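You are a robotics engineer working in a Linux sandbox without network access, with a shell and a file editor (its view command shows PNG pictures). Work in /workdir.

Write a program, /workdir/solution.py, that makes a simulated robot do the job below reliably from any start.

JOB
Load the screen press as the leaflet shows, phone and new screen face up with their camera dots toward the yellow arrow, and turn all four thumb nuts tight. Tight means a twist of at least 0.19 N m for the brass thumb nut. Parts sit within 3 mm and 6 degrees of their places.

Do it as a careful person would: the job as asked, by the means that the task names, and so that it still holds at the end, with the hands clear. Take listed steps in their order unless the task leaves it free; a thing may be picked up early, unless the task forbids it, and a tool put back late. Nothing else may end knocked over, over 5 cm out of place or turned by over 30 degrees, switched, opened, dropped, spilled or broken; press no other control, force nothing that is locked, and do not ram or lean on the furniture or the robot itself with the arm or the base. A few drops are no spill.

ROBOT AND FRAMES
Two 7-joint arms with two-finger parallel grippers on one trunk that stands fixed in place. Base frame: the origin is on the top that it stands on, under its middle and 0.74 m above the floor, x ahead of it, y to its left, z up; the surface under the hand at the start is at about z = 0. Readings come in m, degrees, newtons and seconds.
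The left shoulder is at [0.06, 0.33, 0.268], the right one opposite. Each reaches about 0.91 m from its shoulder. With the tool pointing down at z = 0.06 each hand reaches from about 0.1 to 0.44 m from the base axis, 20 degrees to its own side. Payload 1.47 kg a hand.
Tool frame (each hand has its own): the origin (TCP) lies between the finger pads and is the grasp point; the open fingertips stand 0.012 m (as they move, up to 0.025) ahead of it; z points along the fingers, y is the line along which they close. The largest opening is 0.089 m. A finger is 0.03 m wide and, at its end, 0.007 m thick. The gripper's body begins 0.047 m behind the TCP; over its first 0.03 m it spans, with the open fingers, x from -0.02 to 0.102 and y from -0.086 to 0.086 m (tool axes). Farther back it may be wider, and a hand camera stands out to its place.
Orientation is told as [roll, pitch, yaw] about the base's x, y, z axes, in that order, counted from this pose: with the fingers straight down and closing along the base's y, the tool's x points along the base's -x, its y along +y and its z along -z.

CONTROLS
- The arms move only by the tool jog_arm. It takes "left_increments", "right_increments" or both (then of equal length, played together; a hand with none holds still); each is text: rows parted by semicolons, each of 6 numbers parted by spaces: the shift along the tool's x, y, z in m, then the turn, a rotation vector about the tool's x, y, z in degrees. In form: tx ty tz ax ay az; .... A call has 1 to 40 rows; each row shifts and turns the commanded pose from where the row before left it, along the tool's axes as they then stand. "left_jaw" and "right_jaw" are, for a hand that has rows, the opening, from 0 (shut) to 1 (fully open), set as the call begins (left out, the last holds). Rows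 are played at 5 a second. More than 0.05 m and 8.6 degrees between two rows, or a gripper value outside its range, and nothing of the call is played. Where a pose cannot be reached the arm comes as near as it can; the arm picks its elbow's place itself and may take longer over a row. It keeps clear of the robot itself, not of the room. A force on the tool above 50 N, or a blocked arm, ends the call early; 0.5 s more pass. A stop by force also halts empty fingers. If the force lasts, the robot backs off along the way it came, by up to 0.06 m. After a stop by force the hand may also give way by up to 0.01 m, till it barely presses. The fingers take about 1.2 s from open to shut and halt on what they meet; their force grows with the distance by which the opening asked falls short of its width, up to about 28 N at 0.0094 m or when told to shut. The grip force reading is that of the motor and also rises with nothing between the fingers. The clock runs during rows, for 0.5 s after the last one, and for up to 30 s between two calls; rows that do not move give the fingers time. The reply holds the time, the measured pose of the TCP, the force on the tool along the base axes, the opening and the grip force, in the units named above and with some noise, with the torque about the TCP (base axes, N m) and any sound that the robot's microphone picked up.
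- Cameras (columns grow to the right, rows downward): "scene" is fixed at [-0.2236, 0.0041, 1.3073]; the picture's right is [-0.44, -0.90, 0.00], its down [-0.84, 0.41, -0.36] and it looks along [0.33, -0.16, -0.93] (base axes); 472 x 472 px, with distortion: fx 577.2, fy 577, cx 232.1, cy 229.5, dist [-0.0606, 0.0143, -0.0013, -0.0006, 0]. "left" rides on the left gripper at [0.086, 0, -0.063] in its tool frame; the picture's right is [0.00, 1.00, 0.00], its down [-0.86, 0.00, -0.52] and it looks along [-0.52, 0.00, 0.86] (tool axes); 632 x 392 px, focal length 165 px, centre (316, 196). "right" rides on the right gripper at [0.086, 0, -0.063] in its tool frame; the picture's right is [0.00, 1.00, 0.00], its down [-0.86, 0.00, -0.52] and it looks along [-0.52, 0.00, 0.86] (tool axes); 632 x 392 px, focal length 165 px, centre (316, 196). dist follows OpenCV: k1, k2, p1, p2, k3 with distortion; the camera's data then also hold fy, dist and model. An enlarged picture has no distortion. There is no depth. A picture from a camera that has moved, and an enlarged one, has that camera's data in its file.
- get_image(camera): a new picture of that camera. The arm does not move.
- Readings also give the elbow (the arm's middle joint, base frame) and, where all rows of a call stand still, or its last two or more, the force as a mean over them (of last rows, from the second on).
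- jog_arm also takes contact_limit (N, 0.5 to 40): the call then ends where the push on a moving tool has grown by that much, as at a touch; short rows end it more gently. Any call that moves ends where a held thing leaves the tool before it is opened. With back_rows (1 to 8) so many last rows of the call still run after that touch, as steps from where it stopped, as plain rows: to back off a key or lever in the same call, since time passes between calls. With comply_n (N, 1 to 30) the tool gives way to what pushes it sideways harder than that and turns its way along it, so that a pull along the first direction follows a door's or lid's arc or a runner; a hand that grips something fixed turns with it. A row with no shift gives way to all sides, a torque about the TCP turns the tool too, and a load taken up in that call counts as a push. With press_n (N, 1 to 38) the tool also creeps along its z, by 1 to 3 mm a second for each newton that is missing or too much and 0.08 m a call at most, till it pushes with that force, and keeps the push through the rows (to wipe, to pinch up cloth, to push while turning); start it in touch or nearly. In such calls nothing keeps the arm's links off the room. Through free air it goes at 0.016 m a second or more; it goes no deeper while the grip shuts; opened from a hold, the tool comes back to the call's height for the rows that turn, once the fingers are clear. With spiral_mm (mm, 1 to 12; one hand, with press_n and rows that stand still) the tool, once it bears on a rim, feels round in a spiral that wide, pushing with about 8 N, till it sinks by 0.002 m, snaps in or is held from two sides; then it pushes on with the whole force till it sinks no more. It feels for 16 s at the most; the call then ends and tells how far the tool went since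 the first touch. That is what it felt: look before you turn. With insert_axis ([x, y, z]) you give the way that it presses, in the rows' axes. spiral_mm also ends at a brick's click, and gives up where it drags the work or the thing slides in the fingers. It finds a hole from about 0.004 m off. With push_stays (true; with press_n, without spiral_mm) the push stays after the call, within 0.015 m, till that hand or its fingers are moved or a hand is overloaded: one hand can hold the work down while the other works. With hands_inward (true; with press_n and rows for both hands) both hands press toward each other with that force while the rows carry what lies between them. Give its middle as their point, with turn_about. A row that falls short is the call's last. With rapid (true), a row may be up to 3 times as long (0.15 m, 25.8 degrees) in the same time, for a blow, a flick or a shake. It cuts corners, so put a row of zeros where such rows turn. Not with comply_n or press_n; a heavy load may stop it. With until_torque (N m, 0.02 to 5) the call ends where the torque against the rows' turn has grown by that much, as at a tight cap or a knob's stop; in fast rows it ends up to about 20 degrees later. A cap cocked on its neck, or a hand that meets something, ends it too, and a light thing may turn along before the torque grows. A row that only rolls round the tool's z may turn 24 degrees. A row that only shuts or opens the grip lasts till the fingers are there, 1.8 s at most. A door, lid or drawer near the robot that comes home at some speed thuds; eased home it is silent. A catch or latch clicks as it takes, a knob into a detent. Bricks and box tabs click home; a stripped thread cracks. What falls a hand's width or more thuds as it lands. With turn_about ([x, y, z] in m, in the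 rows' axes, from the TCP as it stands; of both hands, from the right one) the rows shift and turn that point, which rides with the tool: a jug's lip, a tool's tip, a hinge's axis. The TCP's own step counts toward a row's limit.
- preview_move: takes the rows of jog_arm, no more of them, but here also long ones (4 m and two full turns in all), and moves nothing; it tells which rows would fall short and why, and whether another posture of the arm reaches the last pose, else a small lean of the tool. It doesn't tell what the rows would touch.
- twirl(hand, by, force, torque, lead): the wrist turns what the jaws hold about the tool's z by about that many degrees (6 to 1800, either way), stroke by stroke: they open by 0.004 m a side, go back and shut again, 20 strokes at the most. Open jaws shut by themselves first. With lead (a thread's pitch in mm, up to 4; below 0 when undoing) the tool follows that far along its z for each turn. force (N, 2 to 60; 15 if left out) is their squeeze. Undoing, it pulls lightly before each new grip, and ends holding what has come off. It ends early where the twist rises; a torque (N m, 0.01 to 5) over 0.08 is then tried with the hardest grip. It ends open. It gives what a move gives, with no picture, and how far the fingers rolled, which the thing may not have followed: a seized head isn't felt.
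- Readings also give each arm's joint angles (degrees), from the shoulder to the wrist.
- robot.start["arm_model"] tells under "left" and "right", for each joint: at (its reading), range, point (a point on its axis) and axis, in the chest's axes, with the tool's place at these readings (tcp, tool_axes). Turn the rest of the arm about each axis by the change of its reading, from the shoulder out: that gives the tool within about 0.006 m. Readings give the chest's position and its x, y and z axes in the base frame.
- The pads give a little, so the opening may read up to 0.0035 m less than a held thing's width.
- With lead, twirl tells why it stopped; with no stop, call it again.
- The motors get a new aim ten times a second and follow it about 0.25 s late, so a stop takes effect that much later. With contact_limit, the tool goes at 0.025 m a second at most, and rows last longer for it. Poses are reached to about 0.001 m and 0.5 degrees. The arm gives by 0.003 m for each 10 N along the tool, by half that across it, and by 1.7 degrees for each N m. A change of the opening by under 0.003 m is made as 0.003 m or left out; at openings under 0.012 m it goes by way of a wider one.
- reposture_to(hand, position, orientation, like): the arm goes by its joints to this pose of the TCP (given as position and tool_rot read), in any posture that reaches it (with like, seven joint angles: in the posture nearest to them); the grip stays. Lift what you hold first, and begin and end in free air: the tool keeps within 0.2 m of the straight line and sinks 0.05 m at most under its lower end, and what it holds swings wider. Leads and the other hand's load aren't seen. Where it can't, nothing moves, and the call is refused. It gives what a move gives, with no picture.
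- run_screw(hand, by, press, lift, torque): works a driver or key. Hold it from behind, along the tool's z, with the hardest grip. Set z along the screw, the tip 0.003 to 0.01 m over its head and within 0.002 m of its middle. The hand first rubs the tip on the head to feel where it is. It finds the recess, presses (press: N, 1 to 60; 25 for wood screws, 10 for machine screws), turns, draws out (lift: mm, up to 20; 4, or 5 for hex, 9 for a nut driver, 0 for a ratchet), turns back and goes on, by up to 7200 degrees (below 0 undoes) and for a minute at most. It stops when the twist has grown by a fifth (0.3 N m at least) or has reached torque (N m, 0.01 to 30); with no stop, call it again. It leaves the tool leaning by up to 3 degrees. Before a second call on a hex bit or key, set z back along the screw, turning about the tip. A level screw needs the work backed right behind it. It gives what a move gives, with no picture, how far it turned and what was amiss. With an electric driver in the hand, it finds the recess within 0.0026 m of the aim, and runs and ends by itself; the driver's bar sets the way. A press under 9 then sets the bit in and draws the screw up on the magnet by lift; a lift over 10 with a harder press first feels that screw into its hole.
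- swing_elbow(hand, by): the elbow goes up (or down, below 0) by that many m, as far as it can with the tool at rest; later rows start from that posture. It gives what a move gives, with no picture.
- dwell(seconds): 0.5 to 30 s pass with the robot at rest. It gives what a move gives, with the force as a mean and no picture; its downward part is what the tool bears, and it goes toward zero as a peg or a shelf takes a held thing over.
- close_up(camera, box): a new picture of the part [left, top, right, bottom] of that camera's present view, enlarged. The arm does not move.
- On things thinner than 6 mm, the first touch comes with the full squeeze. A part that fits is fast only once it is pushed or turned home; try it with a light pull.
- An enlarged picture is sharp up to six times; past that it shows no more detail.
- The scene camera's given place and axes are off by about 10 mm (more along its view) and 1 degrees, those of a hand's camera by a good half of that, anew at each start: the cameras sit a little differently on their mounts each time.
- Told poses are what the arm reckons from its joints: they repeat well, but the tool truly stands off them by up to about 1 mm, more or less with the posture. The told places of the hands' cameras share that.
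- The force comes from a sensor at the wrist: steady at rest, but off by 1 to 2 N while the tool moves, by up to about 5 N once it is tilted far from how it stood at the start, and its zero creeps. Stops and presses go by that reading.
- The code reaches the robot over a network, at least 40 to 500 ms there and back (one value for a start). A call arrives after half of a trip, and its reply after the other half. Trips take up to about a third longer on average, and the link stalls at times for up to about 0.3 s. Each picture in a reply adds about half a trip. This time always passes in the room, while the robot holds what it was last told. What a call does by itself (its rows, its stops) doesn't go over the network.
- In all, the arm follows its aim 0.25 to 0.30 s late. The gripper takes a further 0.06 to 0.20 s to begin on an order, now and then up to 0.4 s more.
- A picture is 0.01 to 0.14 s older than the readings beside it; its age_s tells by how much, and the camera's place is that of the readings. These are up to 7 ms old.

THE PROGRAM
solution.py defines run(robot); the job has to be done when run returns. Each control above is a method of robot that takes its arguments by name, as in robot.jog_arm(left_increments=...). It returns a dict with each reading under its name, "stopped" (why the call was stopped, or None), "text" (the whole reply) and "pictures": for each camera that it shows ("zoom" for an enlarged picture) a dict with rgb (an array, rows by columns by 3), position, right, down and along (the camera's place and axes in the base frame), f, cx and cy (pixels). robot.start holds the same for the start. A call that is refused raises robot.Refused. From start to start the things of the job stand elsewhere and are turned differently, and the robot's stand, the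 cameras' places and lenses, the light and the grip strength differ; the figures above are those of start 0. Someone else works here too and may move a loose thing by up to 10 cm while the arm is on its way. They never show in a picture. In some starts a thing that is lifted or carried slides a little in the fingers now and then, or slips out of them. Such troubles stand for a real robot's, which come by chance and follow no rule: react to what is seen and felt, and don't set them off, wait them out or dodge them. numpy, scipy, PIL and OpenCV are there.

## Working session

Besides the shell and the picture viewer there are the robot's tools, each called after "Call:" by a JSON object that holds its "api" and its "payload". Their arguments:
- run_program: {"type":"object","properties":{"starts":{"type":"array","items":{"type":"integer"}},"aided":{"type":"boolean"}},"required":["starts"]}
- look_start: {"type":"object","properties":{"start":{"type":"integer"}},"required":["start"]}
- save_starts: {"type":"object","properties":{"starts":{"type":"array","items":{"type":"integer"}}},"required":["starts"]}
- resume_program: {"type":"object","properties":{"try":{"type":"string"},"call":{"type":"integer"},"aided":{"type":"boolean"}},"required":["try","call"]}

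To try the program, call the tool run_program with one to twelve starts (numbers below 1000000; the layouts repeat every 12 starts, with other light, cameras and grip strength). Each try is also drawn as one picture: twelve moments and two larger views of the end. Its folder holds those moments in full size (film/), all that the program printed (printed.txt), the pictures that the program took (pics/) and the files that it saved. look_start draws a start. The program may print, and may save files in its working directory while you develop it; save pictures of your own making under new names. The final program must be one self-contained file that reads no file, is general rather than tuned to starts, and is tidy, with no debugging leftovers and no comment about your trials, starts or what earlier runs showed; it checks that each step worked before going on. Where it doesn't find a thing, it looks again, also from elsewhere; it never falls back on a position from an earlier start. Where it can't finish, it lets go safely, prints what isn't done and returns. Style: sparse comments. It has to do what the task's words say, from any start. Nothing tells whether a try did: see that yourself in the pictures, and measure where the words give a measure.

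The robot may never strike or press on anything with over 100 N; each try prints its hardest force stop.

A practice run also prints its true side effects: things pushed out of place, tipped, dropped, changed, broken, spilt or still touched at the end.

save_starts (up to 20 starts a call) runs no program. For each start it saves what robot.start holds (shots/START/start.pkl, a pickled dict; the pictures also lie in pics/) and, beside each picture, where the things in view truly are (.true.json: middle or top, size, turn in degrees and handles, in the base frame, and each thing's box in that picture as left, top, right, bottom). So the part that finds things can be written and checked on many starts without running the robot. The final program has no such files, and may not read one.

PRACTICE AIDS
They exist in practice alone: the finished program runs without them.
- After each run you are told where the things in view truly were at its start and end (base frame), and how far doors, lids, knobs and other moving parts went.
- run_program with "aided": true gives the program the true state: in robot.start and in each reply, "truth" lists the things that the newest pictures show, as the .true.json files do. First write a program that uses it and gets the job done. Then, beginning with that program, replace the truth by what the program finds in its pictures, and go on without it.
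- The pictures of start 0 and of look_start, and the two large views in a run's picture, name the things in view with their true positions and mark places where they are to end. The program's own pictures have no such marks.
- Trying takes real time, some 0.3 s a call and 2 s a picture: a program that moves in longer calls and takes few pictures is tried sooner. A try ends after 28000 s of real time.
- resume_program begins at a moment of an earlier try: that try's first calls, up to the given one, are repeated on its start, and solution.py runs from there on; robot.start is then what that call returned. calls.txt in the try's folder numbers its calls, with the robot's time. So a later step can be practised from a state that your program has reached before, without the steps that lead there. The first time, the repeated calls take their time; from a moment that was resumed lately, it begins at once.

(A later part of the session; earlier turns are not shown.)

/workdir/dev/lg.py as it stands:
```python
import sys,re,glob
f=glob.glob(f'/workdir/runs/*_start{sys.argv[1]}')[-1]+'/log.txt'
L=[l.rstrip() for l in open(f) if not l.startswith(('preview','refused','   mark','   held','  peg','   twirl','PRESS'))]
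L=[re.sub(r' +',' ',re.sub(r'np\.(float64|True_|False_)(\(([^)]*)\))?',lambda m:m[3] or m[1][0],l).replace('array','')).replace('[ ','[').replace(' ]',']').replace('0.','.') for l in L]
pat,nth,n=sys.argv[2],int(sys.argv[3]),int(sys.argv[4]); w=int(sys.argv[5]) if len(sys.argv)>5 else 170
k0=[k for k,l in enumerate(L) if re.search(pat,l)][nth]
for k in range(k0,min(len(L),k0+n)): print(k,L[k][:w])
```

Call:
{"api": "run_program", "payload": {"starts": [200,201,202,203,204,205,206,207,208,209,210,211], "aided": true}}

```text
start 200: the program ran to its end; ended at 2113 s after 1306 calls; force stops 0; side effects: none; picture: runs/039_start200/film.png
truly, at the start (base frame, m): blue bed mat middle [0.166, -0.048, 0.015], turned -98.0 degrees; purple phone body middle [0.178, 0.041, 0.017], turned -98.0 degrees; new glass screen middle [0.192, -0.302, 0.014], turned -90.0 degrees; yellow cushion pad middle [0.192, -0.392, 0.015], turned -90.0 degrees; silver pressure plate middle [0.192, -0.482, 0.017], turned -90.0 degrees; red stop peg middle [0.406, -0.195, 0.016], turned 41.0 degrees; white spacer sleeve middle [0.22, 0.257, 0.012], turned -44.0 degrees; red stop peg middle [0.393, -0.227, 0.016], turned 47.0 degrees; white spacer sleeve middle [0.396, -0.096, 0.012], turned 115.0 degrees; red stop peg middle [0.325, 0.104, 0.021], turned 5.0 degrees; white spacer sleeve middle [0.366, -0.174, 0.012], turned 102.0 degrees; red stop peg middle [0.419, -0.346, 0.016], turned 39.0 degrees; white spacer sleeve middle [0.467, 0.035, 0.012], turned 154.0 degrees; green cross bar middle [0.31, -0.324, 0.017], turned -90.0 degrees; green cross bar middle [0.352, -0.324, 0.017], turned -90.0 degrees; orange job token middle [0.219, 0.169, 0.016], turned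 -95.0 degrees
truly, at the end (base frame, m): blue bed mat middle [0.231, -0.171, 0.018], turned -90.0 degrees; purple phone body middle [0.232, -0.172, 0.023], turned -90.0 degrees; new glass screen middle [0.231, -0.172, 0.028], turned -90.0 degrees; yellow cushion pad middle [0.231, -0.172, 0.031], turned -90.0 degrees; silver pressure plate middle [0.232, -0.172, 0.037], turned -90.0 degrees; red stop peg middle [0.258, -0.138, 0.022], turned -145.0 degrees; white spacer sleeve middle [0.277, -0.221, 0.028], turned -89.0 degrees; red stop peg middle [0.206, -0.206, 0.022], turned 102.0 degrees; white spacer sleeve middle [0.187, -0.221, 0.028], turned -70.0 degrees; red stop peg middle [0.298, -0.154, 0.022], turned -15.0 degrees; white spacer sleeve middle [0.187, -0.123, 0.028], turned 176.0 degrees; red stop peg middle [0.165, -0.19, 0.022], turned 99.0 degrees; white spacer sleeve middle [0.277, -0.123, 0.028], turned 138.0 degrees; green cross bar middle [0.277, -0.171, 0.045], turned -89.0 degrees; green cross bar middle [0.188, -0.173, 0.045], turned -90.0 degrees; orange job token middle [0.219, 0.169, 0.016], turned -95.0 degrees
LOST red peg [ 0.4051 -0.1945  0.125 ]
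LOST bed mat [ 0.1978 -0.1114  0.125 ]
LOST phone [ 0.2156 -0.0908  0.1243]
LOST phone [ 0.1948 -0.0023  0.1243]
LOST white sleeve [ 0.2338 -0.2026  0.1258]
LOST cross bar [ 0.2984 -0.2208  0.125 ]
SLID -2.0 0.002
LOST thumb nut [ 0.4693 -0.557   0.1135]
LOST thumb nut [ 0.4681 -0.5549  0.1247]
LOST thumb nut [ 0.2794 -0.203   0.1355]
Stopped: cap. Not done: 2 x thumb nut, 1 x job token.
Counter({'forced drop': 7, 'stopped in row 6 (left hand): the held thi': 1, 'stopped in row 5 (right hand): the held th': 1})

start 201: the program ran to its end; ended at 1851 s after 1311 calls; force stops 0; side effects: none; picture: runs/039_start201/film.png
truly, at the start (base frame, m): blue bed mat middle [0.192, -0.042, 0.015], turned -90.0 degrees; purple phone body middle [0.192, 0.048, 0.017], turned -90.0 degrees; new glass screen middle [0.192, -0.302, 0.014], turned -90.0 degrees; yellow cushion pad middle [0.192, -0.392, 0.015], turned -90.0 degrees; silver pressure plate middle [0.192, -0.482, 0.017], turned -90.0 degrees; red stop peg middle [0.379, -0.145, 0.016], turned -96.0 degrees; white spacer sleeve middle [0.399, -0.049, 0.017], turned 103.0 degrees; red stop peg middle [0.284, 0.137, 0.016], turned 170.0 degrees; white spacer sleeve middle [0.408, -0.181, 0.012], turned -119.0 degrees; red stop peg middle [0.367, -0.112, 0.016], turned 49.0 degrees; white spacer sleeve middle [0.028, -0.139, 0.012], turned -2.0 degrees; red stop peg middle [0.174, 0.198, 0.016], turned -7.0 degrees; white spacer sleeve middle [0.057, -0.193, 0.012], turned -172.0 degrees; green cross bar middle [0.305, -0.324, 0.017], turned -85.0 degrees; green cross bar middle [0.346, -0.32, 0.017], turned -85.0 degrees; orange job token middle [0.226, 0.181, 0.016], turned -92.0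 degrees
truly, at the end (base frame, m): blue bed mat middle [0.192, -0.042, 0.015], turned -90.0 degrees; purple phone body middle [0.192, 0.048, 0.017], turned -90.0 degrees; new glass screen middle [0.192, -0.302, 0.014], turned -90.0 degrees; yellow cushion pad middle [0.192, -0.392, 0.015], turned -90.0 degrees; silver pressure plate middle [0.192, -0.482, 0.017], turned -90.0 degrees; red stop peg middle [0.165, -0.19, 0.022], turned -74.0 degrees; white spacer sleeve middle [0.399, -0.049, 0.017], turned 103.0 degrees; red stop peg middle [0.258, -0.138, 0.022], turned -153.0 degrees; white spacer sleeve middle [0.408, -0.181, 0.012], turned -119.0 degrees; red stop peg middle [0.206, -0.205, 0.022], turned 45.0 degrees; white spacer sleeve middle [0.028, -0.139, 0.012], turned -2.0 degrees; red stop peg middle [0.3, 0.2, 0.016], turned -58.0 degrees; white spacer sleeve middle [0.057, -0.193, 0.012], turned -172.0 degrees; green cross bar middle [0.305, -0.324, 0.017], turned -85.0 degrees; green cross bar middle [0.346, -0.32, 0.017], turned -85.0 degrees; orange job token middle [0.226, 0.181, 0.016], turned -92.0 degrees
Stopped: cap. Not done: 1 x red peg, 1 x bed mat, 1 x phone, 1 x new screen, 1 x cushion pad, 1 x pressure plate, 4 x white sleeve, 2 x cross bar, 4 x thumb nut, 1 x job token.
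Counter({'there is no way to seat the red peg': 1})

start 202: the program ran to its end; ended at 2447 s after 1308 calls; force stops 0; side effects: none; picture: runs/039_start202/film.png
truly, at the start (base frame, m): blue bed mat middle [0.195, -0.041, 0.015], turned -91.0 degrees; purple phone body middle [0.198, 0.049, 0.017], turned -91.0 degrees; new glass screen middle [0.195, -0.294, 0.014], turned -92.0 degrees; yellow cushion pad middle [0.192, -0.384, 0.015], turned -92.0 degrees; silver pressure plate middle [0.188, -0.474, 0.017], turned -92.0 degrees; white spacer sleeve middle [0.099, -0.069, 0.012], turned 10.0 degrees; red stop peg middle [0.297, 0.224, 0.016], turned -61.0 degrees; red stop peg middle [0.331, 0.119, 0.016], turned 155.0 degrees; white spacer sleeve middle [0.405, 0.085, 0.012], turned 166.0 degrees; green cross bar middle [0.303, -0.337, 0.017], turned -90.0 degrees; green cross bar middle [0.345, -0.337, 0.017], turned -90.0 degrees; orange job token middle [0.295, 0.174, 0.016], turned -78.0 degrees; brass thumb nut middle [0.398, -0.523, 0.007], turned 166.0 degrees; brass thumb nut middle [0.294, -0.576, 0.007], turned 69.0 degrees; brass thumb nut middle [0.133, -0.579, 0.007], turned 55.0 degrees; brass thumb nut middle [0.364, -0.178, 0.007], turned 84.0 degrees
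truly, at the end (base frame, m): blue bed mat middle [0.232, -0.17, 0.018], turned -91.0 degrees; purple phone body middle [0.232, -0.172, 0.023], turned -90.0 degrees; new glass screen middle [0.231, -0.171, 0.028], turned -92.0 degrees; yellow cushion pad middle [0.232, -0.171, 0.031], turned -90.0 degrees; silver pressure plate middle [0.232, -0.172, 0.037], turned -90.0 degrees; red stop peg middle [0.299, -0.154, 0.022], turned -98.0 degrees; red stop peg middle [0.258, -0.138, 0.022], turned 44.0 degrees; white spacer sleeve middle [0.277, -0.221, 0.028], turned -138.0 degrees; green cross bar middle [0.277, -0.171, 0.045], turned -90.0 degrees; green cross bar middle [0.188, -0.172, 0.045], turned -90.0 degrees; orange job token middle [0.284, 0.074, 0.006], turned -74.0 degrees; brass thumb nut middle [0.187, -0.123, 0.061], turned 158.0 degrees; brass thumb nut middle [0.277, -0.221, 0.061], turned -163.0 degrees; brass thumb nut middle [0.187, -0.221, 0.061], turned 163.0 degrees; brass thumb nut middle [0.277, -0.123, 0.061], turned -67.0 degrees; clamp rest middle [0.324, -0.398, 0.007], turned -90.0 degrees
LOST bed mat [ 0.2324 -0.1715  0.1247]
LOST phone [ 0.2297 -0.122   0.1257]
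LOST new screen [ 0.2329 -0.1717  0.1244]
LOST cushion pad [ 0.2518 -0.2946  0.1252]
LOST white sleeve [ 0.1775 -0.1182  0.1256]
LOST thumb nut [ 0.348  -0.3798  0.1317]
LOST thumb nut [ 0.2061 -0.1271  0.1403]
LOST job token [0.2882 0.0724 0.1248]
Stopped: cap. Not done: 1 x job token.
Counter({'forced drop': 8, 'the white sleeve is not where it was': 2, 'the fingers meet something beside the thum': 2, 'the fingers do not close on the white slee': 1})

start 203: the program ran to its end; ended at 968 s after 607 calls; force stops 0; side effects: pr peg0 on the floor; picture: runs/039_start203/film.png
truly, at the start (base frame, m): blue bed mat middle [0.177, -0.055, 0.015], turned -90.0 degrees; purple phone body middle [0.177, 0.035, 0.017], turned -90.0 degrees; new glass screen middle [0.192, -0.302, 0.014], turned -90.0 degrees; yellow cushion pad middle [0.192, -0.392, 0.015], turned -90.0 degrees; silver pressure plate middle [0.192, -0.482, 0.017], turned -90.0 degrees; red stop peg middle [0.396, -0.201, 0.016], turned -71.0 degrees; white spacer sleeve middle [0.368, -0.135, 0.012], turned -15.0 degrees; red stop peg middle [0.401, 0.182, 0.016], turned 76.0 degrees; white spacer sleeve middle [0.271, 0.162, 0.012], turned -125.0 degrees; white spacer sleeve middle [0.219, 0.148, 0.012], turned -3.0 degrees; red stop peg middle [0.396, -0.01, 0.016], turned 108.0 degrees; white spacer sleeve middle [0.366, -0.199, 0.012], turned 76.0 degrees; green cross bar middle [0.35, -0.328, 0.017], turned -89.0 degrees; green cross bar middle [0.392, -0.327, 0.017], turned -89.0 degrees; orange job token middle [0.124, 0.167, 0.016], turned -76.0 degrees; brass thumb nut middle [0.081, -0.146, 0.007], turned 148.0 degrees
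truly, at the end (base frame, m): blue bed mat middle [0.231, -0.172, 0.017], turned -90.0 degrees; purple phone body middle [0.278, -0.537, 0.018], turned -132.0 degrees; new glass screen middle [0.299, -0.581, 0.001], turned -90.0 degrees; yellow cushion pad middle [0.192, -0.39, 0.015], turned -91.0 degrees; silver pressure plate middle [0.192, -0.482, 0.017], turned -90.0 degrees; red stop peg middle [0.065, -0.293, -0.736], turned -85.0 degrees; white spacer sleeve middle [0.368, -0.135, 0.012], turned -15.0 degrees; red stop peg middle [0.298, -0.154, 0.022], turned 32.0 degrees; white spacer sleeve middle [0.271, 0.162, 0.012], turned -125.0 degrees; red stop peg middle [0.258, -0.139, 0.022], turned -145.0 degrees; white spacer sleeve middle [0.219, 0.148, 0.012], turned -3.0 degrees; red stop peg middle [0.191, -0.822, 0.004], turned -57.0 degrees; white spacer sleeve middle [0.366, -0.199, 0.012], turned 76.0 degrees; green cross bar middle [0.35, -0.328, 0.017], turned -89.0 degrees; green cross bar middle [0.392, -0.327, 0.017], turned -89.0 degrees; orange job token middle [0.124, 0.167, 0.016], turned -76.0 degrees
LOST phone [ 0.2309 -0.1719  0.1245]
LOST cushion pad [ 0.2328 -0.1725  0.1251]
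Stopped: there is no way to set the phone down. Not done: 2 x red peg, 1 x bed mat, 1 x phone, 1 x new screen, 1 x cushion pad, 1 x pressure plate, 4 x white sleeve, 2 x cross bar, 4 x thumb nut, 1 x job token.
Counter({'there is no way to set the phone down': 10, 'forced drop': 2})

start 204: the program ran to its end; ended at 2317 s after 1325 calls; force stops 0; side effects: none; picture: runs/039_start204/film.png
truly, at the start (base frame, m): blue bed mat middle [0.158, -0.048, 0.015], turned -97.0 degrees; purple phone body middle [0.169, 0.041, 0.017], turned -97.0 degrees; new glass screen middle [0.204, -0.288, 0.014], turned -88.0 degrees; yellow cushion pad middle [0.207, -0.378, 0.015], turned -88.0 degrees; silver pressure plate middle [0.209, -0.468, 0.017], turned -88.0 degrees; white spacer sleeve middle [0.41, 0.131, 0.012], turned -44.0 degrees; red stop peg middle [0.35, 0.111, 0.016], turned 143.0 degrees; white spacer sleeve middle [0.367, -0.12, 0.012], turned -63.0 degrees; red stop peg middle [0.41, 0.028, 0.016], turned -141.0 degrees; white spacer sleeve middle [0.397, -0.194, 0.012], turned 171.0 degrees; white spacer sleeve middle [0.284, 0.131, 0.012], turned 174.0 degrees; green cross bar middle [0.311, -0.332, 0.017], turned -90.0 degrees; green cross bar middle [0.353, -0.332, 0.017], turned -90.0 degrees; orange job token middle [0.187, 0.144, 0.016], turned -82.0 degrees; brass thumb nut middle [0.484, -0.336, 0.007], turned 79.0 degrees; brass thumb nut middle [0.312, -0.469, 0.013], turned 44.0 degrees
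truly, at the end (base frame, m): purple phone body middle [0.231, -0.173, 0.023], turned -90.0 degrees; yellow cushion pad middle [0.232, -0.173, 0.031], turned -90.0 degrees; silver pressure plate middle [0.232, -0.173, 0.037], turned -90.0 degrees; red stop peg middle [0.299, -0.154, 0.022], turned 64.0 degrees; white spacer sleeve middle [0.41, 0.131, 0.012], turned -44.0 degrees; red stop peg middle [0.258, -0.139, 0.022], turned 153.0 degrees; white spacer sleeve middle [0.277, -0.221, 0.028], turned 107.0 degrees; red stop peg middle [0.206, -0.206, 0.022], turned -56.0 degrees; white spacer sleeve middle [0.187, -0.222, 0.028], turned 2.0 degrees; white spacer sleeve middle [0.187, -0.124, 0.028], turned 139.0 degrees; green cross bar middle [0.188, -0.171, 0.045], turned -90.0 degrees; green cross bar middle [0.237, -0.244, 0.031], turned -138.0 degrees; orange job token middle [0.187, 0.144, 0.016], turned -82.0 degrees; brass thumb nut middle [0.277, -0.221, 0.061], turned 139.0 degrees; brass thumb nut middle [0.484, -0.336, 0.007], turned 79.0 degrees; brass thumb nut middle [0.187, -0.221, 0.061], turned 102.0 degrees
LOST red peg [0.3494 0.1106 0.1245]
LOST red peg [ 0.3594 -0.0125  0.1255]
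LOST phone [ 0.2091 -0.0919  0.1247]
LOST pressure plate [ 0.208  -0.4686  0.1252]
GIVEN UP white sleeve
LOST cross bar [ 0.2472 -0.1975  0.1257]
GIVEN UP cross bar
LOST thumb nut [ 0.2617 -0.5482  0.1713]
LOST thumb nut [ 0.2188 -0.5443  0.0575]
Stopped: cap. Not done: 2 x thumb nut, 1 x job token.
Counter({'forced drop': 6, 'there is no way to seat the red peg': 1, 'stopped in row 3 (right hand): the held th': 1})

start 205: the program ran to its end; ended at 1917 s after 1318 calls; force stops 0; side effects: none; picture: runs/039_start205/film.png
truly, at the start (base frame, m): blue bed mat middle [0.18, -0.038, 0.015], turned -77.0 degrees; purple phone body middle [0.16, 0.05, 0.017], turned -77.0 degrees; new glass screen middle [0.191, -0.292, 0.014], turned -89.0 degrees; yellow cushion pad middle [0.192, -0.382, 0.015], turned -89.0 degrees; silver pressure plate middle [0.193, -0.472, 0.017], turned -89.0 degrees; red stop peg middle [0.287, 0.178, 0.016], turned 96.0 degrees; white spacer sleeve middle [0.399, 0.088, 0.012], turned 40.0 degrees; red stop peg middle [0.367, -0.127, 0.016], turned -165.0 degrees; white spacer sleeve middle [0.231, 0.165, 0.012], turned 122.0 degrees; red stop peg middle [0.304, 0.118, 0.016], turned 75.0 degrees; white spacer sleeve middle [0.334, 0.153, 0.012], turned -42.0 degrees; red stop peg middle [0.409, -0.086, 0.016], turned 143.0 degrees; white spacer sleeve middle [0.387, -0.187, 0.012], turned -34.0 degrees; green cross bar middle [0.298, -0.343, 0.017], turned -91.0 degrees; green cross bar middle [0.34, -0.343, 0.017], turned -91.0 degrees; orange job token middle [0.146, 0.139, 0.016], turned -92.0 degrees
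truly, at the end (base frame, m): blue bed mat middle [0.233, -0.173, 0.018], turned -90.0 degrees; purple phone body middle [0.233, -0.172, 0.023], turned -90.0 degrees; new glass screen middle [0.231, -0.171, 0.028], turned -89.0 degrees; yellow cushion pad middle [0.231, -0.172, 0.031], turned -90.0 degrees; silver pressure plate middle [0.233, -0.172, 0.037], turned -90.0 degrees; red stop peg middle [0.299, -0.154, 0.022], turned 63.0 degrees; white spacer sleeve middle [0.276, -0.221, 0.028], turned 136.0 degrees; red stop peg middle [0.165, -0.19, 0.022], turned -141.0 degrees; white spacer sleeve middle [0.277, -0.123, 0.028], turned -6.0 degrees; red stop peg middle [0.258, -0.138, 0.022], turned 117.0 degrees; white spacer sleeve middle [0.186, -0.123, 0.028], turned -111.0 degrees; white spacer sleeve middle [0.186, -0.221, 0.028], turned -149.0 degrees; green cross bar middle [0.276, -0.172, 0.045], turned -90.0 degrees; green cross bar middle [0.187, -0.173, 0.045], turned -90.0 degrees; brass thumb nut middle [0.187, -0.221, 0.061], turned 78.0 degrees; brass thumb nut middle [0.419, -0.419, 0.007], turned -97.0 degrees
LOST red peg [ 0.4089 -0.0856  0.125 ]
LOST bed mat [ 0.1799 -0.0392  0.1245]
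LOST phone [0.3335 0.2862 0.1691]
LOST pressure plate [ 0.192  -0.4715  0.1251]
LOST white sleeve [ 0.2783 -0.1176  0.124 ]
LOST cross bar [ 0.2975 -0.3424  0.1249]
LOST thumb nut [ 0.2865 -0.5034  0.127 ]
LOST thumb nut [ 0.3994 -0.3675  0.125 ]
Stopped: cap. Not done: 1 x thumb nut, 1 x job token.
Counter({'forced drop': 7, 'the white sleeve has moved': 1, 'the fingers do not close on the thumb nut': 1, 'stopped in row 6 (right hand): the held th': 1, 'the fingers meet something beside the thum': 1})

start 206: the program ran to its end; ended at 2315 s after 1312 calls; force stops 0; side effects: none; picture: runs/039_start206/film.png
truly, at the start (base frame, m): blue bed mat middle [0.192, -0.042, 0.015], turned -90.0 degrees; purple phone body middle [0.192, 0.048, 0.017], turned -90.0 degrees; new glass screen middle [0.196, -0.318, 0.014], turned -91.0 degrees; yellow cushion pad middle [0.194, -0.408, 0.015], turned -91.0 degrees; silver pressure plate middle [0.192, -0.498, 0.017], turned -91.0 degrees; white spacer sleeve middle [0.197, 0.182, 0.012], turned -122.0 degrees; white spacer sleeve middle [0.143, 0.258, 0.012], turned -56.0 degrees; red stop peg middle [0.437, 0.121, 0.016], turned 4.0 degrees; white spacer sleeve middle [0.406, 0.068, 0.012], turned 43.0 degrees; white spacer sleeve middle [0.374, -0.219, 0.012], turned -68.0 degrees; green cross bar middle [0.309, -0.321, 0.017], turned -94.0 degrees; green cross bar middle [0.351, -0.324, 0.017], turned -94.0 degrees; orange job token middle [0.082, 0.068, 0.016], turned -107.0 degrees; brass thumb nut middle [0.437, -0.381, 0.007], turned 83.0 degrees; brass thumb nut middle [-0.013, -0.218, 0.007], turned -101.0 degrees; brass thumb nut middle [0.323, -0.437, 0.012], turned 121.0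 degrees
truly, at the end (base frame, m): blue bed mat middle [0.232, -0.173, 0.018], turned -90.0 degrees; purple phone body middle [0.232, -0.173, 0.023], turned -90.0 degrees; new glass screen middle [0.232, -0.173, 0.028], turned -90.0 degrees; yellow cushion pad middle [0.23, -0.173, 0.031], turned -90.0 degrees; silver pressure plate middle [0.231, -0.173, 0.037], turned -90.0 degrees; white spacer sleeve middle [0.277, -0.123, 0.028], turned 13.0 degrees; red stop peg middle [0.206, -0.206, 0.022], turned 27.0 degrees; white spacer sleeve middle [0.277, -0.221, 0.028], turned 158.0 degrees; white spacer sleeve middle [0.186, -0.221, 0.028], turned -134.0 degrees; green cross bar middle [0.276, -0.172, 0.045], turned -90.0 degrees; green cross bar middle [0.188, -0.173, 0.045], turned -90.0 degrees; orange job token middle [0.082, 0.068, 0.016], turned -107.0 degrees; brass thumb nut middle [0.437, -0.381, 0.007], turned 83.0 degrees; brass thumb nut middle [-0.013, -0.218, 0.007], turned -101.0 degrees; brass thumb nut middle [0.323, -0.437, 0.012], turned 121.0 degrees; brass thumb nut middle [0.202, -0.551, 0.007], turned -102.0 degrees
LOST red peg [ 0.0967 -0.0535  0.1258]
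LOST red peg [0.2476 0.2146 0.1479]
GIVEN UP red peg
SLID 2.3 0.002
LOST phone [0.1918 0.049  0.1247]
LOST white sleeve [0.3083 0.286  0.1627]
LOST white sleeve [0.2291 0.1997 0.1398]
LOST cross bar [ 0.353  -0.3242  0.1257]
LOST thumb nut [ 0.2216 -0.4984  0.1293]
LOST thumb nut [ 0.1989 -0.5288  0.1253]
Stopped: cap. Not done: 4 x thumb nut, 1 x job token.
Counter({'forced drop': 6, 'the fingers meet something beside the red ': 1, 'stopped in row 8 (left hand): the held thi': 1, 'stopped in row 6 (right hand): the held th': 1})

start 207: the program ran to its end; ended at 1974 s after 1311 calls; force stops 0; side effects: none; picture: runs/039_start207/film.png
truly, at the start (base frame, m): blue bed mat middle [0.149, -0.043, 0.015], turned -99.0 degrees; purple phone body middle [0.164, 0.046, 0.017], turned -99.0 degrees; new glass screen middle [0.185, -0.285, 0.014], turned -90.0 degrees; yellow cushion pad middle [0.185, -0.375, 0.015], turned -90.0 degrees; silver pressure plate middle [0.186, -0.465, 0.017], turned -90.0 degrees; red stop peg middle [0.397, -0.095, 0.016], turned -47.0 degrees; white spacer sleeve middle [0.436, 0.146, 0.012], turned 135.0 degrees; red stop peg middle [0.401, -0.257, 0.016], turned 118.0 degrees; white spacer sleeve middle [0.271, -0.058, 0.012], turned -147.0 degrees; red stop peg middle [0.415, 0.008, 0.016], turned -9.0 degrees; white spacer sleeve middle [0.314, 0.219, 0.012], turned 121.0 degrees; red stop peg middle [0.402, 0.06, 0.016], turned -92.0 degrees; white spacer sleeve middle [0.4, -0.148, 0.012], turned -17.0 degrees; green cross bar middle [0.296, -0.334, 0.017], turned -86.0 degrees; green cross bar middle [0.337, -0.331, 0.017], turned -86.0 degrees; orange job token middle [0.343, 0.159, 0.016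], turned -80.0 degrees
truly, at the end (base frame, m): blue bed mat middle [0.149, -0.043, 0.015], turned -99.0 degrees; purple phone body middle [0.164, 0.046, 0.017], turned -99.0 degrees; new glass screen middle [0.185, -0.285, 0.014], turned -90.0 degrees; yellow cushion pad middle [0.185, -0.375, 0.015], turned -90.0 degrees; silver pressure plate middle [0.186, -0.465, 0.017], turned -90.0 degrees; red stop peg middle [0.206, -0.206, 0.022], turned -7.0 degrees; white spacer sleeve middle [0.436, 0.146, 0.012], turned 135.0 degrees; red stop peg middle [0.166, -0.19, 0.022], turned 164.0 degrees; white spacer sleeve middle [0.271, -0.058, 0.012], turned -147.0 degrees; red stop peg middle [0.28, 0.179, 0.016], turned -125.0 degrees; white spacer sleeve middle [0.39, 0.239, 0.012], turned 122.0 degrees; red stop peg middle [0.258, -0.139, 0.022], turned 176.0 degrees; white spacer sleeve middle [0.4, -0.148, 0.012], turned -17.0 degrees; green cross bar middle [0.296, -0.334, 0.017], turned -86.0 degrees; green cross bar middle [0.337, -0.331, 0.017], turned -86.0 degrees; orange job token middle [0.343, 0.159, 0.016], turned -80.0 degrees
LOST red peg [0.4141 0.0086 0.1248]
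Stopped: cap. Not done: 1 x red peg, 1 x bed mat, 1 x phone, 1 x new screen, 1 x cushion pad, 1 x pressure plate, 4 x white sleeve, 2 x cross bar, 4 x thumb nut, 1 x job token.
Counter({'forced drop': 1, 'there is no way to seat the red peg': 1})

start 208: the program ran to its end; ended at 2231 s after 1343 calls; force stops 0; side effects: none; picture: runs/039_start208/film.png
truly, at the start (base frame, m): blue bed mat middle [0.192, -0.042, 0.015], turned -90.0 degrees; purple phone body middle [0.192, 0.048, 0.017], turned -90.0 degrees; new glass screen middle [0.195, -0.319, 0.014], turned -88.0 degrees; yellow cushion pad middle [0.198, -0.409, 0.015], turned -88.0 degrees; silver pressure plate middle [0.201, -0.498, 0.017], turned -88.0 degrees; red stop peg middle [0.355, -0.1, 0.016], turned 157.0 degrees; white spacer sleeve middle [0.001, -0.093, 0.012], turned 72.0 degrees; red stop peg middle [0.453, 0.07, 0.016], turned 65.0 degrees; white spacer sleeve middle [0.4, 0.111, 0.012], turned 138.0 degrees; red stop peg middle [0.377, -0.147, 0.016], turned -130.0 degrees; white spacer sleeve middle [0.23, 0.201, 0.012], turned -171.0 degrees; red stop peg middle [0.193, 0.211, 0.016], turned -45.0 degrees; white spacer sleeve middle [0.408, -0.127, 0.012], turned -102.0 degrees; green cross bar middle [0.32, -0.329, 0.017], turned -84.0 degrees; green cross bar middle [0.362, -0.324, 0.017], turned -84.0 degrees; orange job token middle [0.14, 0.151, 0.016], turned -80.0 degrees
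truly, at the end (base frame, m): blue bed mat middle [0.232, -0.171, 0.018], turned -90.0 degrees; purple phone body middle [0.233, -0.172, 0.023], turned -90.0 degrees; new glass screen middle [0.232, -0.171, 0.028], turned -91.0 degrees; yellow cushion pad middle [0.231, -0.171, 0.031], turned -91.0 degrees; silver pressure plate middle [0.232, -0.171, 0.037], turned -91.0 degrees; red stop peg middle [0.165, -0.19, 0.022], turned 168.0 degrees; white spacer sleeve middle [0.187, -0.221, 0.028], turned -120.0 degrees; red stop peg middle [0.453, 0.07, 0.016], turned 65.0 degrees; white spacer sleeve middle [0.277, -0.221, 0.028], turned -123.0 degrees; red stop peg middle [0.258, -0.138, 0.022], turned -118.0 degrees; red stop peg middle [0.206, -0.206, 0.022], turned -5.0 degrees; white spacer sleeve middle [0.277, -0.123, 0.028], turned -141.0 degrees; green cross bar middle [0.303, -0.208, 0.025], turned -106.0 degrees; green cross bar middle [0.187, -0.172, 0.045], turned -90.0 degrees; orange job token middle [0.14, 0.151, 0.016], turned -80.0 degrees; brass thumb nut middle [0.187, -0.221, 0.061], turned 138.0 degrees
GIVEN UP red peg
LOST bed mat [ 0.2335 -0.1712  0.1242]
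LOST pressure plate [ 0.2012 -0.4997  0.1251]
LOST cross bar [ 0.3221 -0.3291  0.1254]
LOST cross bar [ 0.2934 -0.1966  0.1253]
GIVEN UP cross bar
LOST thumb nut [ 0.2965 -0.1351  0.1367]
Stopped: stopped in row 2 (right hand): the arm was blocked (arm near the robot's body); the commanded pose is now the measured one. Not done: 1 x thumb nut, 1 x job token.
Counter({'stopped in row 2 (right hand): the arm was': 8, 'forced drop': 5, 'the press cannot be made out': 2, 'the right arm fell short': 2, 'stopped in row 7 (right hand): the arm was': 1, 'stopped in row 1 (right hand): the arm was': 1})

start 209: the program ran to its end; ended at 2696 s after 1303 calls; force stops 0; side effects: none; picture: runs/039_start209/film.png
truly, at the start (base frame, m): blue bed mat middle [0.194, -0.057, 0.015], turned -88.0 degrees; purple phone body middle [0.191, 0.033, 0.017], turned -88.0 degrees; new glass screen middle [0.192, -0.302, 0.014], turned -90.0 degrees; yellow cushion pad middle [0.192, -0.392, 0.015], turned -90.0 degrees; silver pressure plate middle [0.192, -0.482, 0.017], turned -90.0 degrees; white spacer sleeve middle [0.391, -0.243, 0.012], turned 28.0 degrees; red stop peg middle [0.369, -0.142, 0.016], turned 75.0 degrees; white spacer sleeve middle [0.088, 0.098, 0.012], turned 96.0 degrees; red stop peg middle [0.355, -0.211, 0.016], turned -55.0 degrees; white spacer sleeve middle [0.339, 0.095, 0.017], turned 125.0 degrees; red stop peg middle [0.306, -0.078, 0.016], turned 171.0 degrees; white spacer sleeve middle [0.41, -0.29, 0.012], turned -179.0 degrees; green cross bar middle [0.311, -0.332, 0.017], turned -90.0 degrees; green cross bar middle [0.353, -0.332, 0.017], turned -90.0 degrees; orange job token middle [0.29, 0.165, 0.016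], turned -98.0 degrees; brass thumb nut middle [0.304, -0.584, 0.007], turned -133.0 degrees
truly, at the end (base frame, m): blue bed mat middle [0.231, -0.172, 0.018], turned -90.0 degrees; purple phone body middle [0.233, -0.172, 0.023], turned -90.0 degrees; new glass screen middle [0.23, -0.254, 0.013], turned -90.0 degrees; yellow cushion pad middle [0.231, -0.171, 0.029], turned -90.0 degrees; silver pressure plate middle [0.232, -0.171, 0.035], turned -90.0 degrees; red stop peg middle [0.206, -0.206, 0.022], turned 8.0 degrees; white spacer sleeve middle [0.187, -0.221, 0.033], turned -1.0 degrees; red stop peg middle [0.258, -0.138, 0.022], turned 34.0 degrees; white spacer sleeve middle [0.185, -0.176, 0.045], turned -128.0 degrees; red stop peg middle [0.165, -0.19, 0.022], turned -21.0 degrees; white spacer sleeve middle [0.277, -0.221, 0.033], turned -124.0 degrees; red stop peg middle [0.299, -0.154, 0.022], turned -153.0 degrees; white spacer sleeve middle [0.44, -0.229, 0.013], turned 151.0 degrees; green cross bar middle [0.311, -0.332, 0.017], turned -90.0 degrees; green cross bar middle [0.353, -0.332, 0.017], turned -90.0 degrees; orange job token middle [0.29, 0.165, 0.016], turned -98.0 degrees
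LOST red peg [ 0.3439 -0.1369  0.1255]
LOST red peg [ 0.2997 -0.1535  0.1247]
LOST new screen [ 0.2376 -0.2191  0.1251]
GIVEN UP new screen
LOST white sleeve [ 0.4241 -0.2227  0.1251]
LOST white sleeve [ 0.1847 -0.1172  0.125 ]
Stopped: cap. Not done: 2 x white sleeve, 2 x cross bar, 4 x thumb nut, 1 x job token.
Counter({'there is no way to grip the white sleeve': 6, 'forced drop': 5, 'there is no way to grip the new screen': 3, 'the fingers do not close on the new screen': 2, 'the right arm fell short': 1, 'the fingers meet something beside the new ': 1, 'the white sleeve has moved': 1, 'the white sleeve does not go in': 1, 'the fingers do not close on the white slee': 1})

start 210: the program ran to its end; ended at 2200 s after 1351 calls; force stops 0; side effects: none; picture: runs/039_start210/film.png
truly, at the start (base frame, m): blue bed mat middle [0.13, -0.029, 0.015], turned -95.0 degrees; purple phone body middle [0.137, 0.061, 0.017], turned -95.0 degrees; new glass screen middle [0.188, -0.299, 0.014], turned -88.0 degrees; yellow cushion pad middle [0.192, -0.389, 0.015], turned -88.0 degrees; silver pressure plate middle [0.196, -0.479, 0.017], turned -88.0 degrees; red stop peg middle [0.418, -0.008, 0.016], turned -38.0 degrees; white spacer sleeve middle [0.239, -0.008, 0.012], turned 97.0 degrees; red stop peg middle [0.422, -0.04, 0.016], turned 74.0 degrees; white spacer sleeve middle [0.405, 0.09, 0.012], turned 79.0 degrees; red stop peg middle [0.416, -0.251, 0.016], turned 66.0 degrees; white spacer sleeve middle [0.423, -0.317, 0.012], turned 174.0 degrees; red stop peg middle [0.408, -0.104, 0.016], turned -17.0 degrees; white spacer sleeve middle [0.134, 0.153, 0.012], turned 119.0 degrees; green cross bar middle [0.312, -0.363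, 0.017], turned -85.0 degrees; green cross bar middle [0.353, -0.36, 0.017], turned -85.0 degrees; orange job token middle [0.252, 0.124, 0.016], turned -108.0 degrees
truly, at the end (base frame, m): blue bed mat middle [0.166, -0.078, 0.008], turned -90.0 degrees; purple phone body middle [0.232, -0.174, 0.02], turned -92.0 degrees; new glass screen middle [0.232, -0.172, 0.025], turned -90.0 degrees; yellow cushion pad middle [0.231, -0.173, 0.028], turned -90.0 degrees; silver pressure plate middle [0.229, -0.172, 0.034], turned 90.0 degrees; red stop peg middle [0.299, -0.154, 0.022], turned -58.0 degrees; white spacer sleeve middle [0.277, -0.221, 0.028], turned -119.0 degrees; white spacer sleeve middle [0.188, -0.123, 0.028], turned -30.0 degrees; red stop peg middle [0.164, -0.19, 0.022], turned 117.0 degrees; white spacer sleeve middle [0.187, -0.221, 0.028], turned -96.0 degrees; red stop peg middle [0.206, -0.206, 0.022], turned 26.0 degrees; white spacer sleeve middle [0.3, 0.201, 0.012], turned 109.0 degrees; green cross bar middle [0.312, -0.364, 0.017], turned -85.0 degrees; green cross bar middle [0.353, -0.36, 0.017], turned -85.0 degrees; orange job token middle [0.252, 0.124, 0.016], turned -108.0 degrees; brass thumb nut middle [0.51, -0.402, 0.007], turned 85.0 degrees
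LOST bed mat [ 0.1882 -0.1032  0.1252]
GIVEN UP bed mat
LOST new screen [ 0.2319 -0.1726  0.1249]
LOST new screen [ 0.2291 -0.1821  0.1243]
LOST cushion pad [ 0.214  -0.3894  0.1248]
LOST pressure plate [ 0.2467 -0.1945  0.1248]
SLID -2.0 0.002
LOST white sleeve [0.3985 0.0875 0.1256]
LOST white sleeve [0.1278 0.1502 0.1249]
Stopped: cap. Not done: 1 x white sleeve, 2 x cross bar, 4 x thumb nut, 1 x job token.
Counter({'forced drop': 6, 'the fingers meet something beside the bed ': 6, 'the fingers do not close on the new screen': 3, 'the fingers meet something beside the new ': 2, 'forced flip': 1, 'stopped in row 5 (right hand): the held th': 1, 'there is no way to seat the white sleeve': 1})

start 211: the program ran to its end; ended at 1930 s after 1326 calls; force stops 0; side effects: none; picture: runs/039_start211/film.png
truly, at the start (base frame, m): blue bed mat middle [0.192, -0.042, 0.015], turned -90.0 degrees; purple phone body middle [0.192, 0.048, 0.017], turned -90.0 degrees; new glass screen middle [0.192, -0.302, 0.014], turned -90.0 degrees; yellow cushion pad middle [0.192, -0.392, 0.015], turned -90.0 degrees; silver pressure plate middle [0.192, -0.482, 0.017], turned -90.0 degrees; red stop peg middle [0.285, 0.121, 0.016], turned 177.0 degrees; white spacer sleeve middle [0.387, -0.215, 0.012], turned 132.0 degrees; red stop peg middle [0.207, 0.215, 0.016], turned 124.0 degrees; white spacer sleeve middle [0.084, -0.024, 0.012], turned 150.0 degrees; white spacer sleeve middle [0.234, 0.117, 0.012], turned 165.0 degrees; red stop peg middle [0.071, 0.11, 0.016], turned -13.0 degrees; white spacer sleeve middle [0.412, 0.011, 0.012], turned 8.0 degrees; green cross bar middle [0.352, -0.326, 0.017], turned -104.0 degrees; green cross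 bar middle [0.393, -0.336, 0.017], turned -104.0 degrees; orange job token middle [0.279, 0.185, 0.016], turned -122.0 degrees; brass thumb nut middle [0.062, -0.522, 0.007], turned -110.0 degrees
truly, at the end (base frame, m): blue bed mat middle [0.192, -0.042, 0.015], turned -90.0 degrees; purple phone body middle [0.192, 0.048, 0.017], turned -90.0 degrees; new glass screen middle [0.192, -0.302, 0.014], turned -90.0 degrees; yellow cushion pad middle [0.192, -0.392, 0.015], turned -90.0 degrees; silver pressure plate middle [0.192, -0.482, 0.017], turned -90.0 degrees; red stop peg middle [0.258, -0.139, 0.022], turned 71.0 degrees; white spacer sleeve middle [0.387, -0.215, 0.012], turned 132.0 degrees; red stop peg middle [0.341, 0.2, 0.016], turned 91.0 degrees; white spacer sleeve middle [0.084, -0.024, 0.012], turned 150.0 degrees; white spacer sleeve middle [0.234, 0.117, 0.012], turned 165.0 degrees; red stop peg middle [0.206, -0.206, 0.022], turned 106.0 degrees; white spacer sleeve middle [0.412, 0.011, 0.012], turned 8.0 degrees; green cross bar middle [0.352, -0.326, 0.017], turned -104.0 degrees; green cross bar middle [0.393, -0.336, 0.017], turned -104.0 degrees; orange job token middle [0.279, 0.185, 0.016], turned -122.0 degrees; brass thumb nut middle [0.062, -0.522, 0.007], turned -110.0 degrees
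Stopped: cap. Not done: 1 x red peg, 1 x bed mat, 1 x phone, 1 x new screen, 1 x cushion pad, 1 x pressure plate, 4 x white sleeve, 2 x cross bar, 4 x thumb nut, 1 x job token.
Counter({'there is no way to seat the red peg': 1})
```

```bash
cd /workdir; python dev/lg.py 201 'no way to seat' 0 1; n=$(python dev/lg.py 201 'no way to seat' 0 1 | cut -d' ' -f1); python dev/lg.py 201 '^survey' 0 $((n+30)) | tail -42; grep -n preview runs/039_start201/log.txt | cut -c1-330 | head -12
```

```text
29 TROUBLE there is no way to seat the red peg
21  near [. -. .] [. -.2 -.3] .95 [-. -.1 -.3] .86 [155. 4. -107. 159. 54. 49. 2.]
22  lower True [-.1 .4 1.1] [-.5 -.2 -.2]
23  spiral [-3.1 -.6 -.4] [-.3 .6 7.8]
24  seated 40 [13. 52. -69. 116. 59. 57. 71.]
25  check red peg [.3 .7 -.1] .1 .58 True
26 red peg [.175 .198 .016] [. . 1.] .89 try 1 call 191
27  seen left [.1747 .1972 .0158] [.2 -.6 .2] .87 2 1
28  near [165. -. .] [.1 -.1 .1] .89 [-. . .2] .88 [82. -1. -29. 158. 171. -32. 46.]
29 TROUBLE there is no way to seat the red peg
30  aside left [.3 .2 .015] [. . 1.] [12. . .] [1.1 -.4 .4] [. . .3] call 336
31 over red peg [.3 .2 .015] 3 call 350 [(([.3009, .2001, .0155]), ([., ., 1.]), .84, True, ''), (([.3009, .2001, .0155]), ([., ., 1.]), .84, True, '')]
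32  truth [([.301, .201, .016], 0)]
33 red peg [.301 .2 .015] [. . 1.] .84 try 1 call 350
34  seen left [.3009 .2002 .0161] [-. .1 .6] .81 2 1
35  near [. -. .] [.5 .1 -.2] .9 [. .1 -.5] .8 [11. -21. 2. 167. 14. 33. 19.]
36  aside left [.3 .2 .016] [. . 1.] [-. -. .] [-.3 .1 .1] [-.1 .3 .9] call 377
37 over red peg [.3 .2 .016] 3 call 388 [(([.2992, .2001, .0155]), ([., ., 1.]), .83, True, ''), (([.2992, .2001, .0155]), ([., ., 1.]), .82, True, '')]
38  truth [([.299, .2, .016], 0)]
39 red peg [.299 .2 .015] [. . 1.] .83 try 1 call 388
40  seen left [.299 .1998 .016] [-.2 -.3 .5] .81 2 1
41  near [. . .] [.5 -.1 -.2] .87 [.1 -.1 -.4] .78 [12. -22. 2. 168. 13. 34. 19.]
42  aside left [.3 .2 .016] [. . 1.] [-. -. -.] [. .2 .3] [-.1 .4 .4] call 415
43 over red peg [.3 .2 .016] 3 call 426 [(([.2997, .2004, .0155]), ([., ., 1.]), .81, True, ''), (([.2997, .2004, .0155]), ([., ., 1.]), .79, True, '')]
44  truth [([.3, .201, .016], 0)]
45 red peg [.3 .2 .015] [. . 1.] .81 try 1 call 426
46  seen left [.2999 .2007 .0164] [.2 .3 .9] .82 2 1
47  near [-15. . -.] [.5 -.3 -.4] .87 [.1 -.1 -.5] .76 [14. -21. 16. 168. 1. 33. 6.]
48  aside left [.3 .2 .016] [. . 1.] [-2. . .] [.2 -. .1] [-.5 .3 .6] call 450
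49 over red peg [.3 .2 .016] 3 call 461 [(([.3001, .2002, .0155]), ([., ., 1.]), .84, True, ''), (([.3001, .2002, .0155]), ([., ., 1.]), .83, True, '')]
50  truth [([.3, .201, .016], 0)]
51 red peg [.3 .2 .015] [. . 1.] .84 try 1 call 461
52  seen left [.3 .2 .0161] [-.1 -.2 .6] .8 2 1
53  near [-. -. .] [.5 -. -.2] .88 [.1 -. -.5] .78 [13. -21. 18. 168. 12. 33. 2.]
54  aside left [.3 .2 .016] [. . 1.] [. . .] [.3 .2 -.4] [. . .9] call 488
55 over red peg [.3 .2 .016] 3 call 499 [(([.3003, .2002, .0155]), ([., ., 1.]), .78, True, ''), (([.3003, .2002, .0155]), ([., ., 1.]), .76, True, '')]
56  truth [([.3, .201, .016], 0)]
57 red peg [.3 .2 .015] [. . 1.] .78 try 1 call 499
58  seen left [.3005 .2005 .016] [.1 .2 .5] .79 2 1
59  near [-3. -. -.] [-. -.1 -.5] .92 [. -. -.3] .8 [2. -21. 1. 168. 7. 32. -7.]
60  aside left [.3 .2 .016] [. . 1.] [-3. . -.] [.1 -.3 .8] [. .3 1.] call 522
61 over red peg [.3 .2 .016] 3 call 533 [(([.2997, .1998, .0155]), ([., ., 1.]), .8, True, ''), (([.2997, .1998, .0155]), ([., ., 1.]), .8, True, '')]
62  truth [([.299, .2, .016], 0)]
2:preview left [105.  14. -33. 120.  10.  48. -24.] 2 [ 0.231 -0.209  0.161] -45 left hand would fall short: row 2 (row 2: the arm would meet the other arm; short by 0.004 m and 2.0 degrees; no clear posture reaches the last pose from here; it does with the tool turned by [-15.0, 
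3:preview left [105.  14. -33. 120.  10.  48. -24.] 3 [ 0.231 -0.209  0.161] -45 left hand would fall short: row 3 (row 3: the arm would meet the other arm; short by 0.004 m and 0.0 degrees; no clear posture reaches the last pose from here; it does with the tool turned by [-15.0, 
35:preview left [ 82. -21. -26. 155. 168. -46.  51.] 6 [ 0.298 -0.155  0.046] 150 left hand would fall short: row 3, 4, 5, 6 (row 3: joint 1 at its end (1 is at the shoulder); short by 0.092 m and 4.0 degrees; another posture of the arm reaches the last pose)
36:preview left [ 82. -21. -26. 155. 168. -46.  51.] 7 [ 0.298 -0.155  0.046] 150 left hand would fall short: row 3, 4, 5, 6, 7 (row 3: joint 1 at its end (1 is at the shoulder); short by 0.092 m and 4.0 degrees; another posture of the arm reaches the last pose)
37:preview left [ 82. -21. -26. 155. 168. -46.  51.] 7 [ 0.298 -0.155  0.046] 150 left hand would fall short: row 4, 5, 6, 7 (row 4: joint 1 at its end (1 is at the shoulder); short by 0.079 m and 3.0 degrees; another posture of the arm reaches the last pose)
38:preview left [ 76. -22. -68. 133. 156. -58.  -1.] 9 [ 0.298 -0.155  0.046] 150 left hand would fall short: row 5, 6, 7, 8, 9 (row 5: joint 1 at its end (1 is at the shoulder); short by 0.021 m and 0.0 degrees; another posture of the arm reaches the last pose)
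39:preview left [ 76. -22. -68. 133. 156. -58.  -1.] 10 [ 0.298 -0.155  0.046] 150 left hand would fall short: row 5, 6, 7, 8, 9, 10 (row 5: joint 1 at its end (1 is at the shoulder); short by 0.021 m and 0.0 degrees; another posture of the arm reaches the last pose)
40:preview left [ 76. -22. -68. 133. 156. -58.  -1.] 10 [ 0.298 -0.155  0.046] 150 left hand would fall short: row 6, 7, 8, 9, 10 (row 6: joint 1 at its end (1 is at the shoulder); short by 0.015 m and 0.0 degrees; another posture of the arm reaches the last pose)
41:preview left [ 76. -22. -68. 133. 156. -58.  -1.] 9 [ 0.298 -0.155  0.046] 160 left hand would fall short: row 5, 6, 7, 8, 9 (row 5: joint 1 at its end (1 is at the shoulder); short by 0.021 m and 0.0 degrees; another posture of the arm reaches the last pose)
42:preview left [ 76. -22. -68. 133. 156. -58.  -1.] 10 [ 0.298 -0.155  0.046] 160 left hand would fall short: row 5, 6, 7, 8, 9, 10 (row 5: joint 1 at its end (1 is at the shoulder); short by 0.021 m and 0.0 degrees; another posture of the arm reaches the last pose)
43:preview left [ 76. -22. -68. 133. 156. -58.  -1.] 10 [ 0.298 -0.155  0.046] 160 left hand would fall short: row 6, 7, 8, 9, 10 (row 6: joint 1 at its end (1 is at the shoulder); short by 0.015 m and 0.0 degrees; another posture of the arm reaches the last pose)
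44:preview left [ 76. -22. -68. 133. 156. -58.  -1.] 9 [ 0.298 -0.155  0.046] 140 left hand would fall short: row 5, 6, 7, 8, 9 (row 5: joint 1 at its end (1 is at the shoulder); short by 0.021 m and 1.0 degrees; another posture of the arm reaches the last pose)
```

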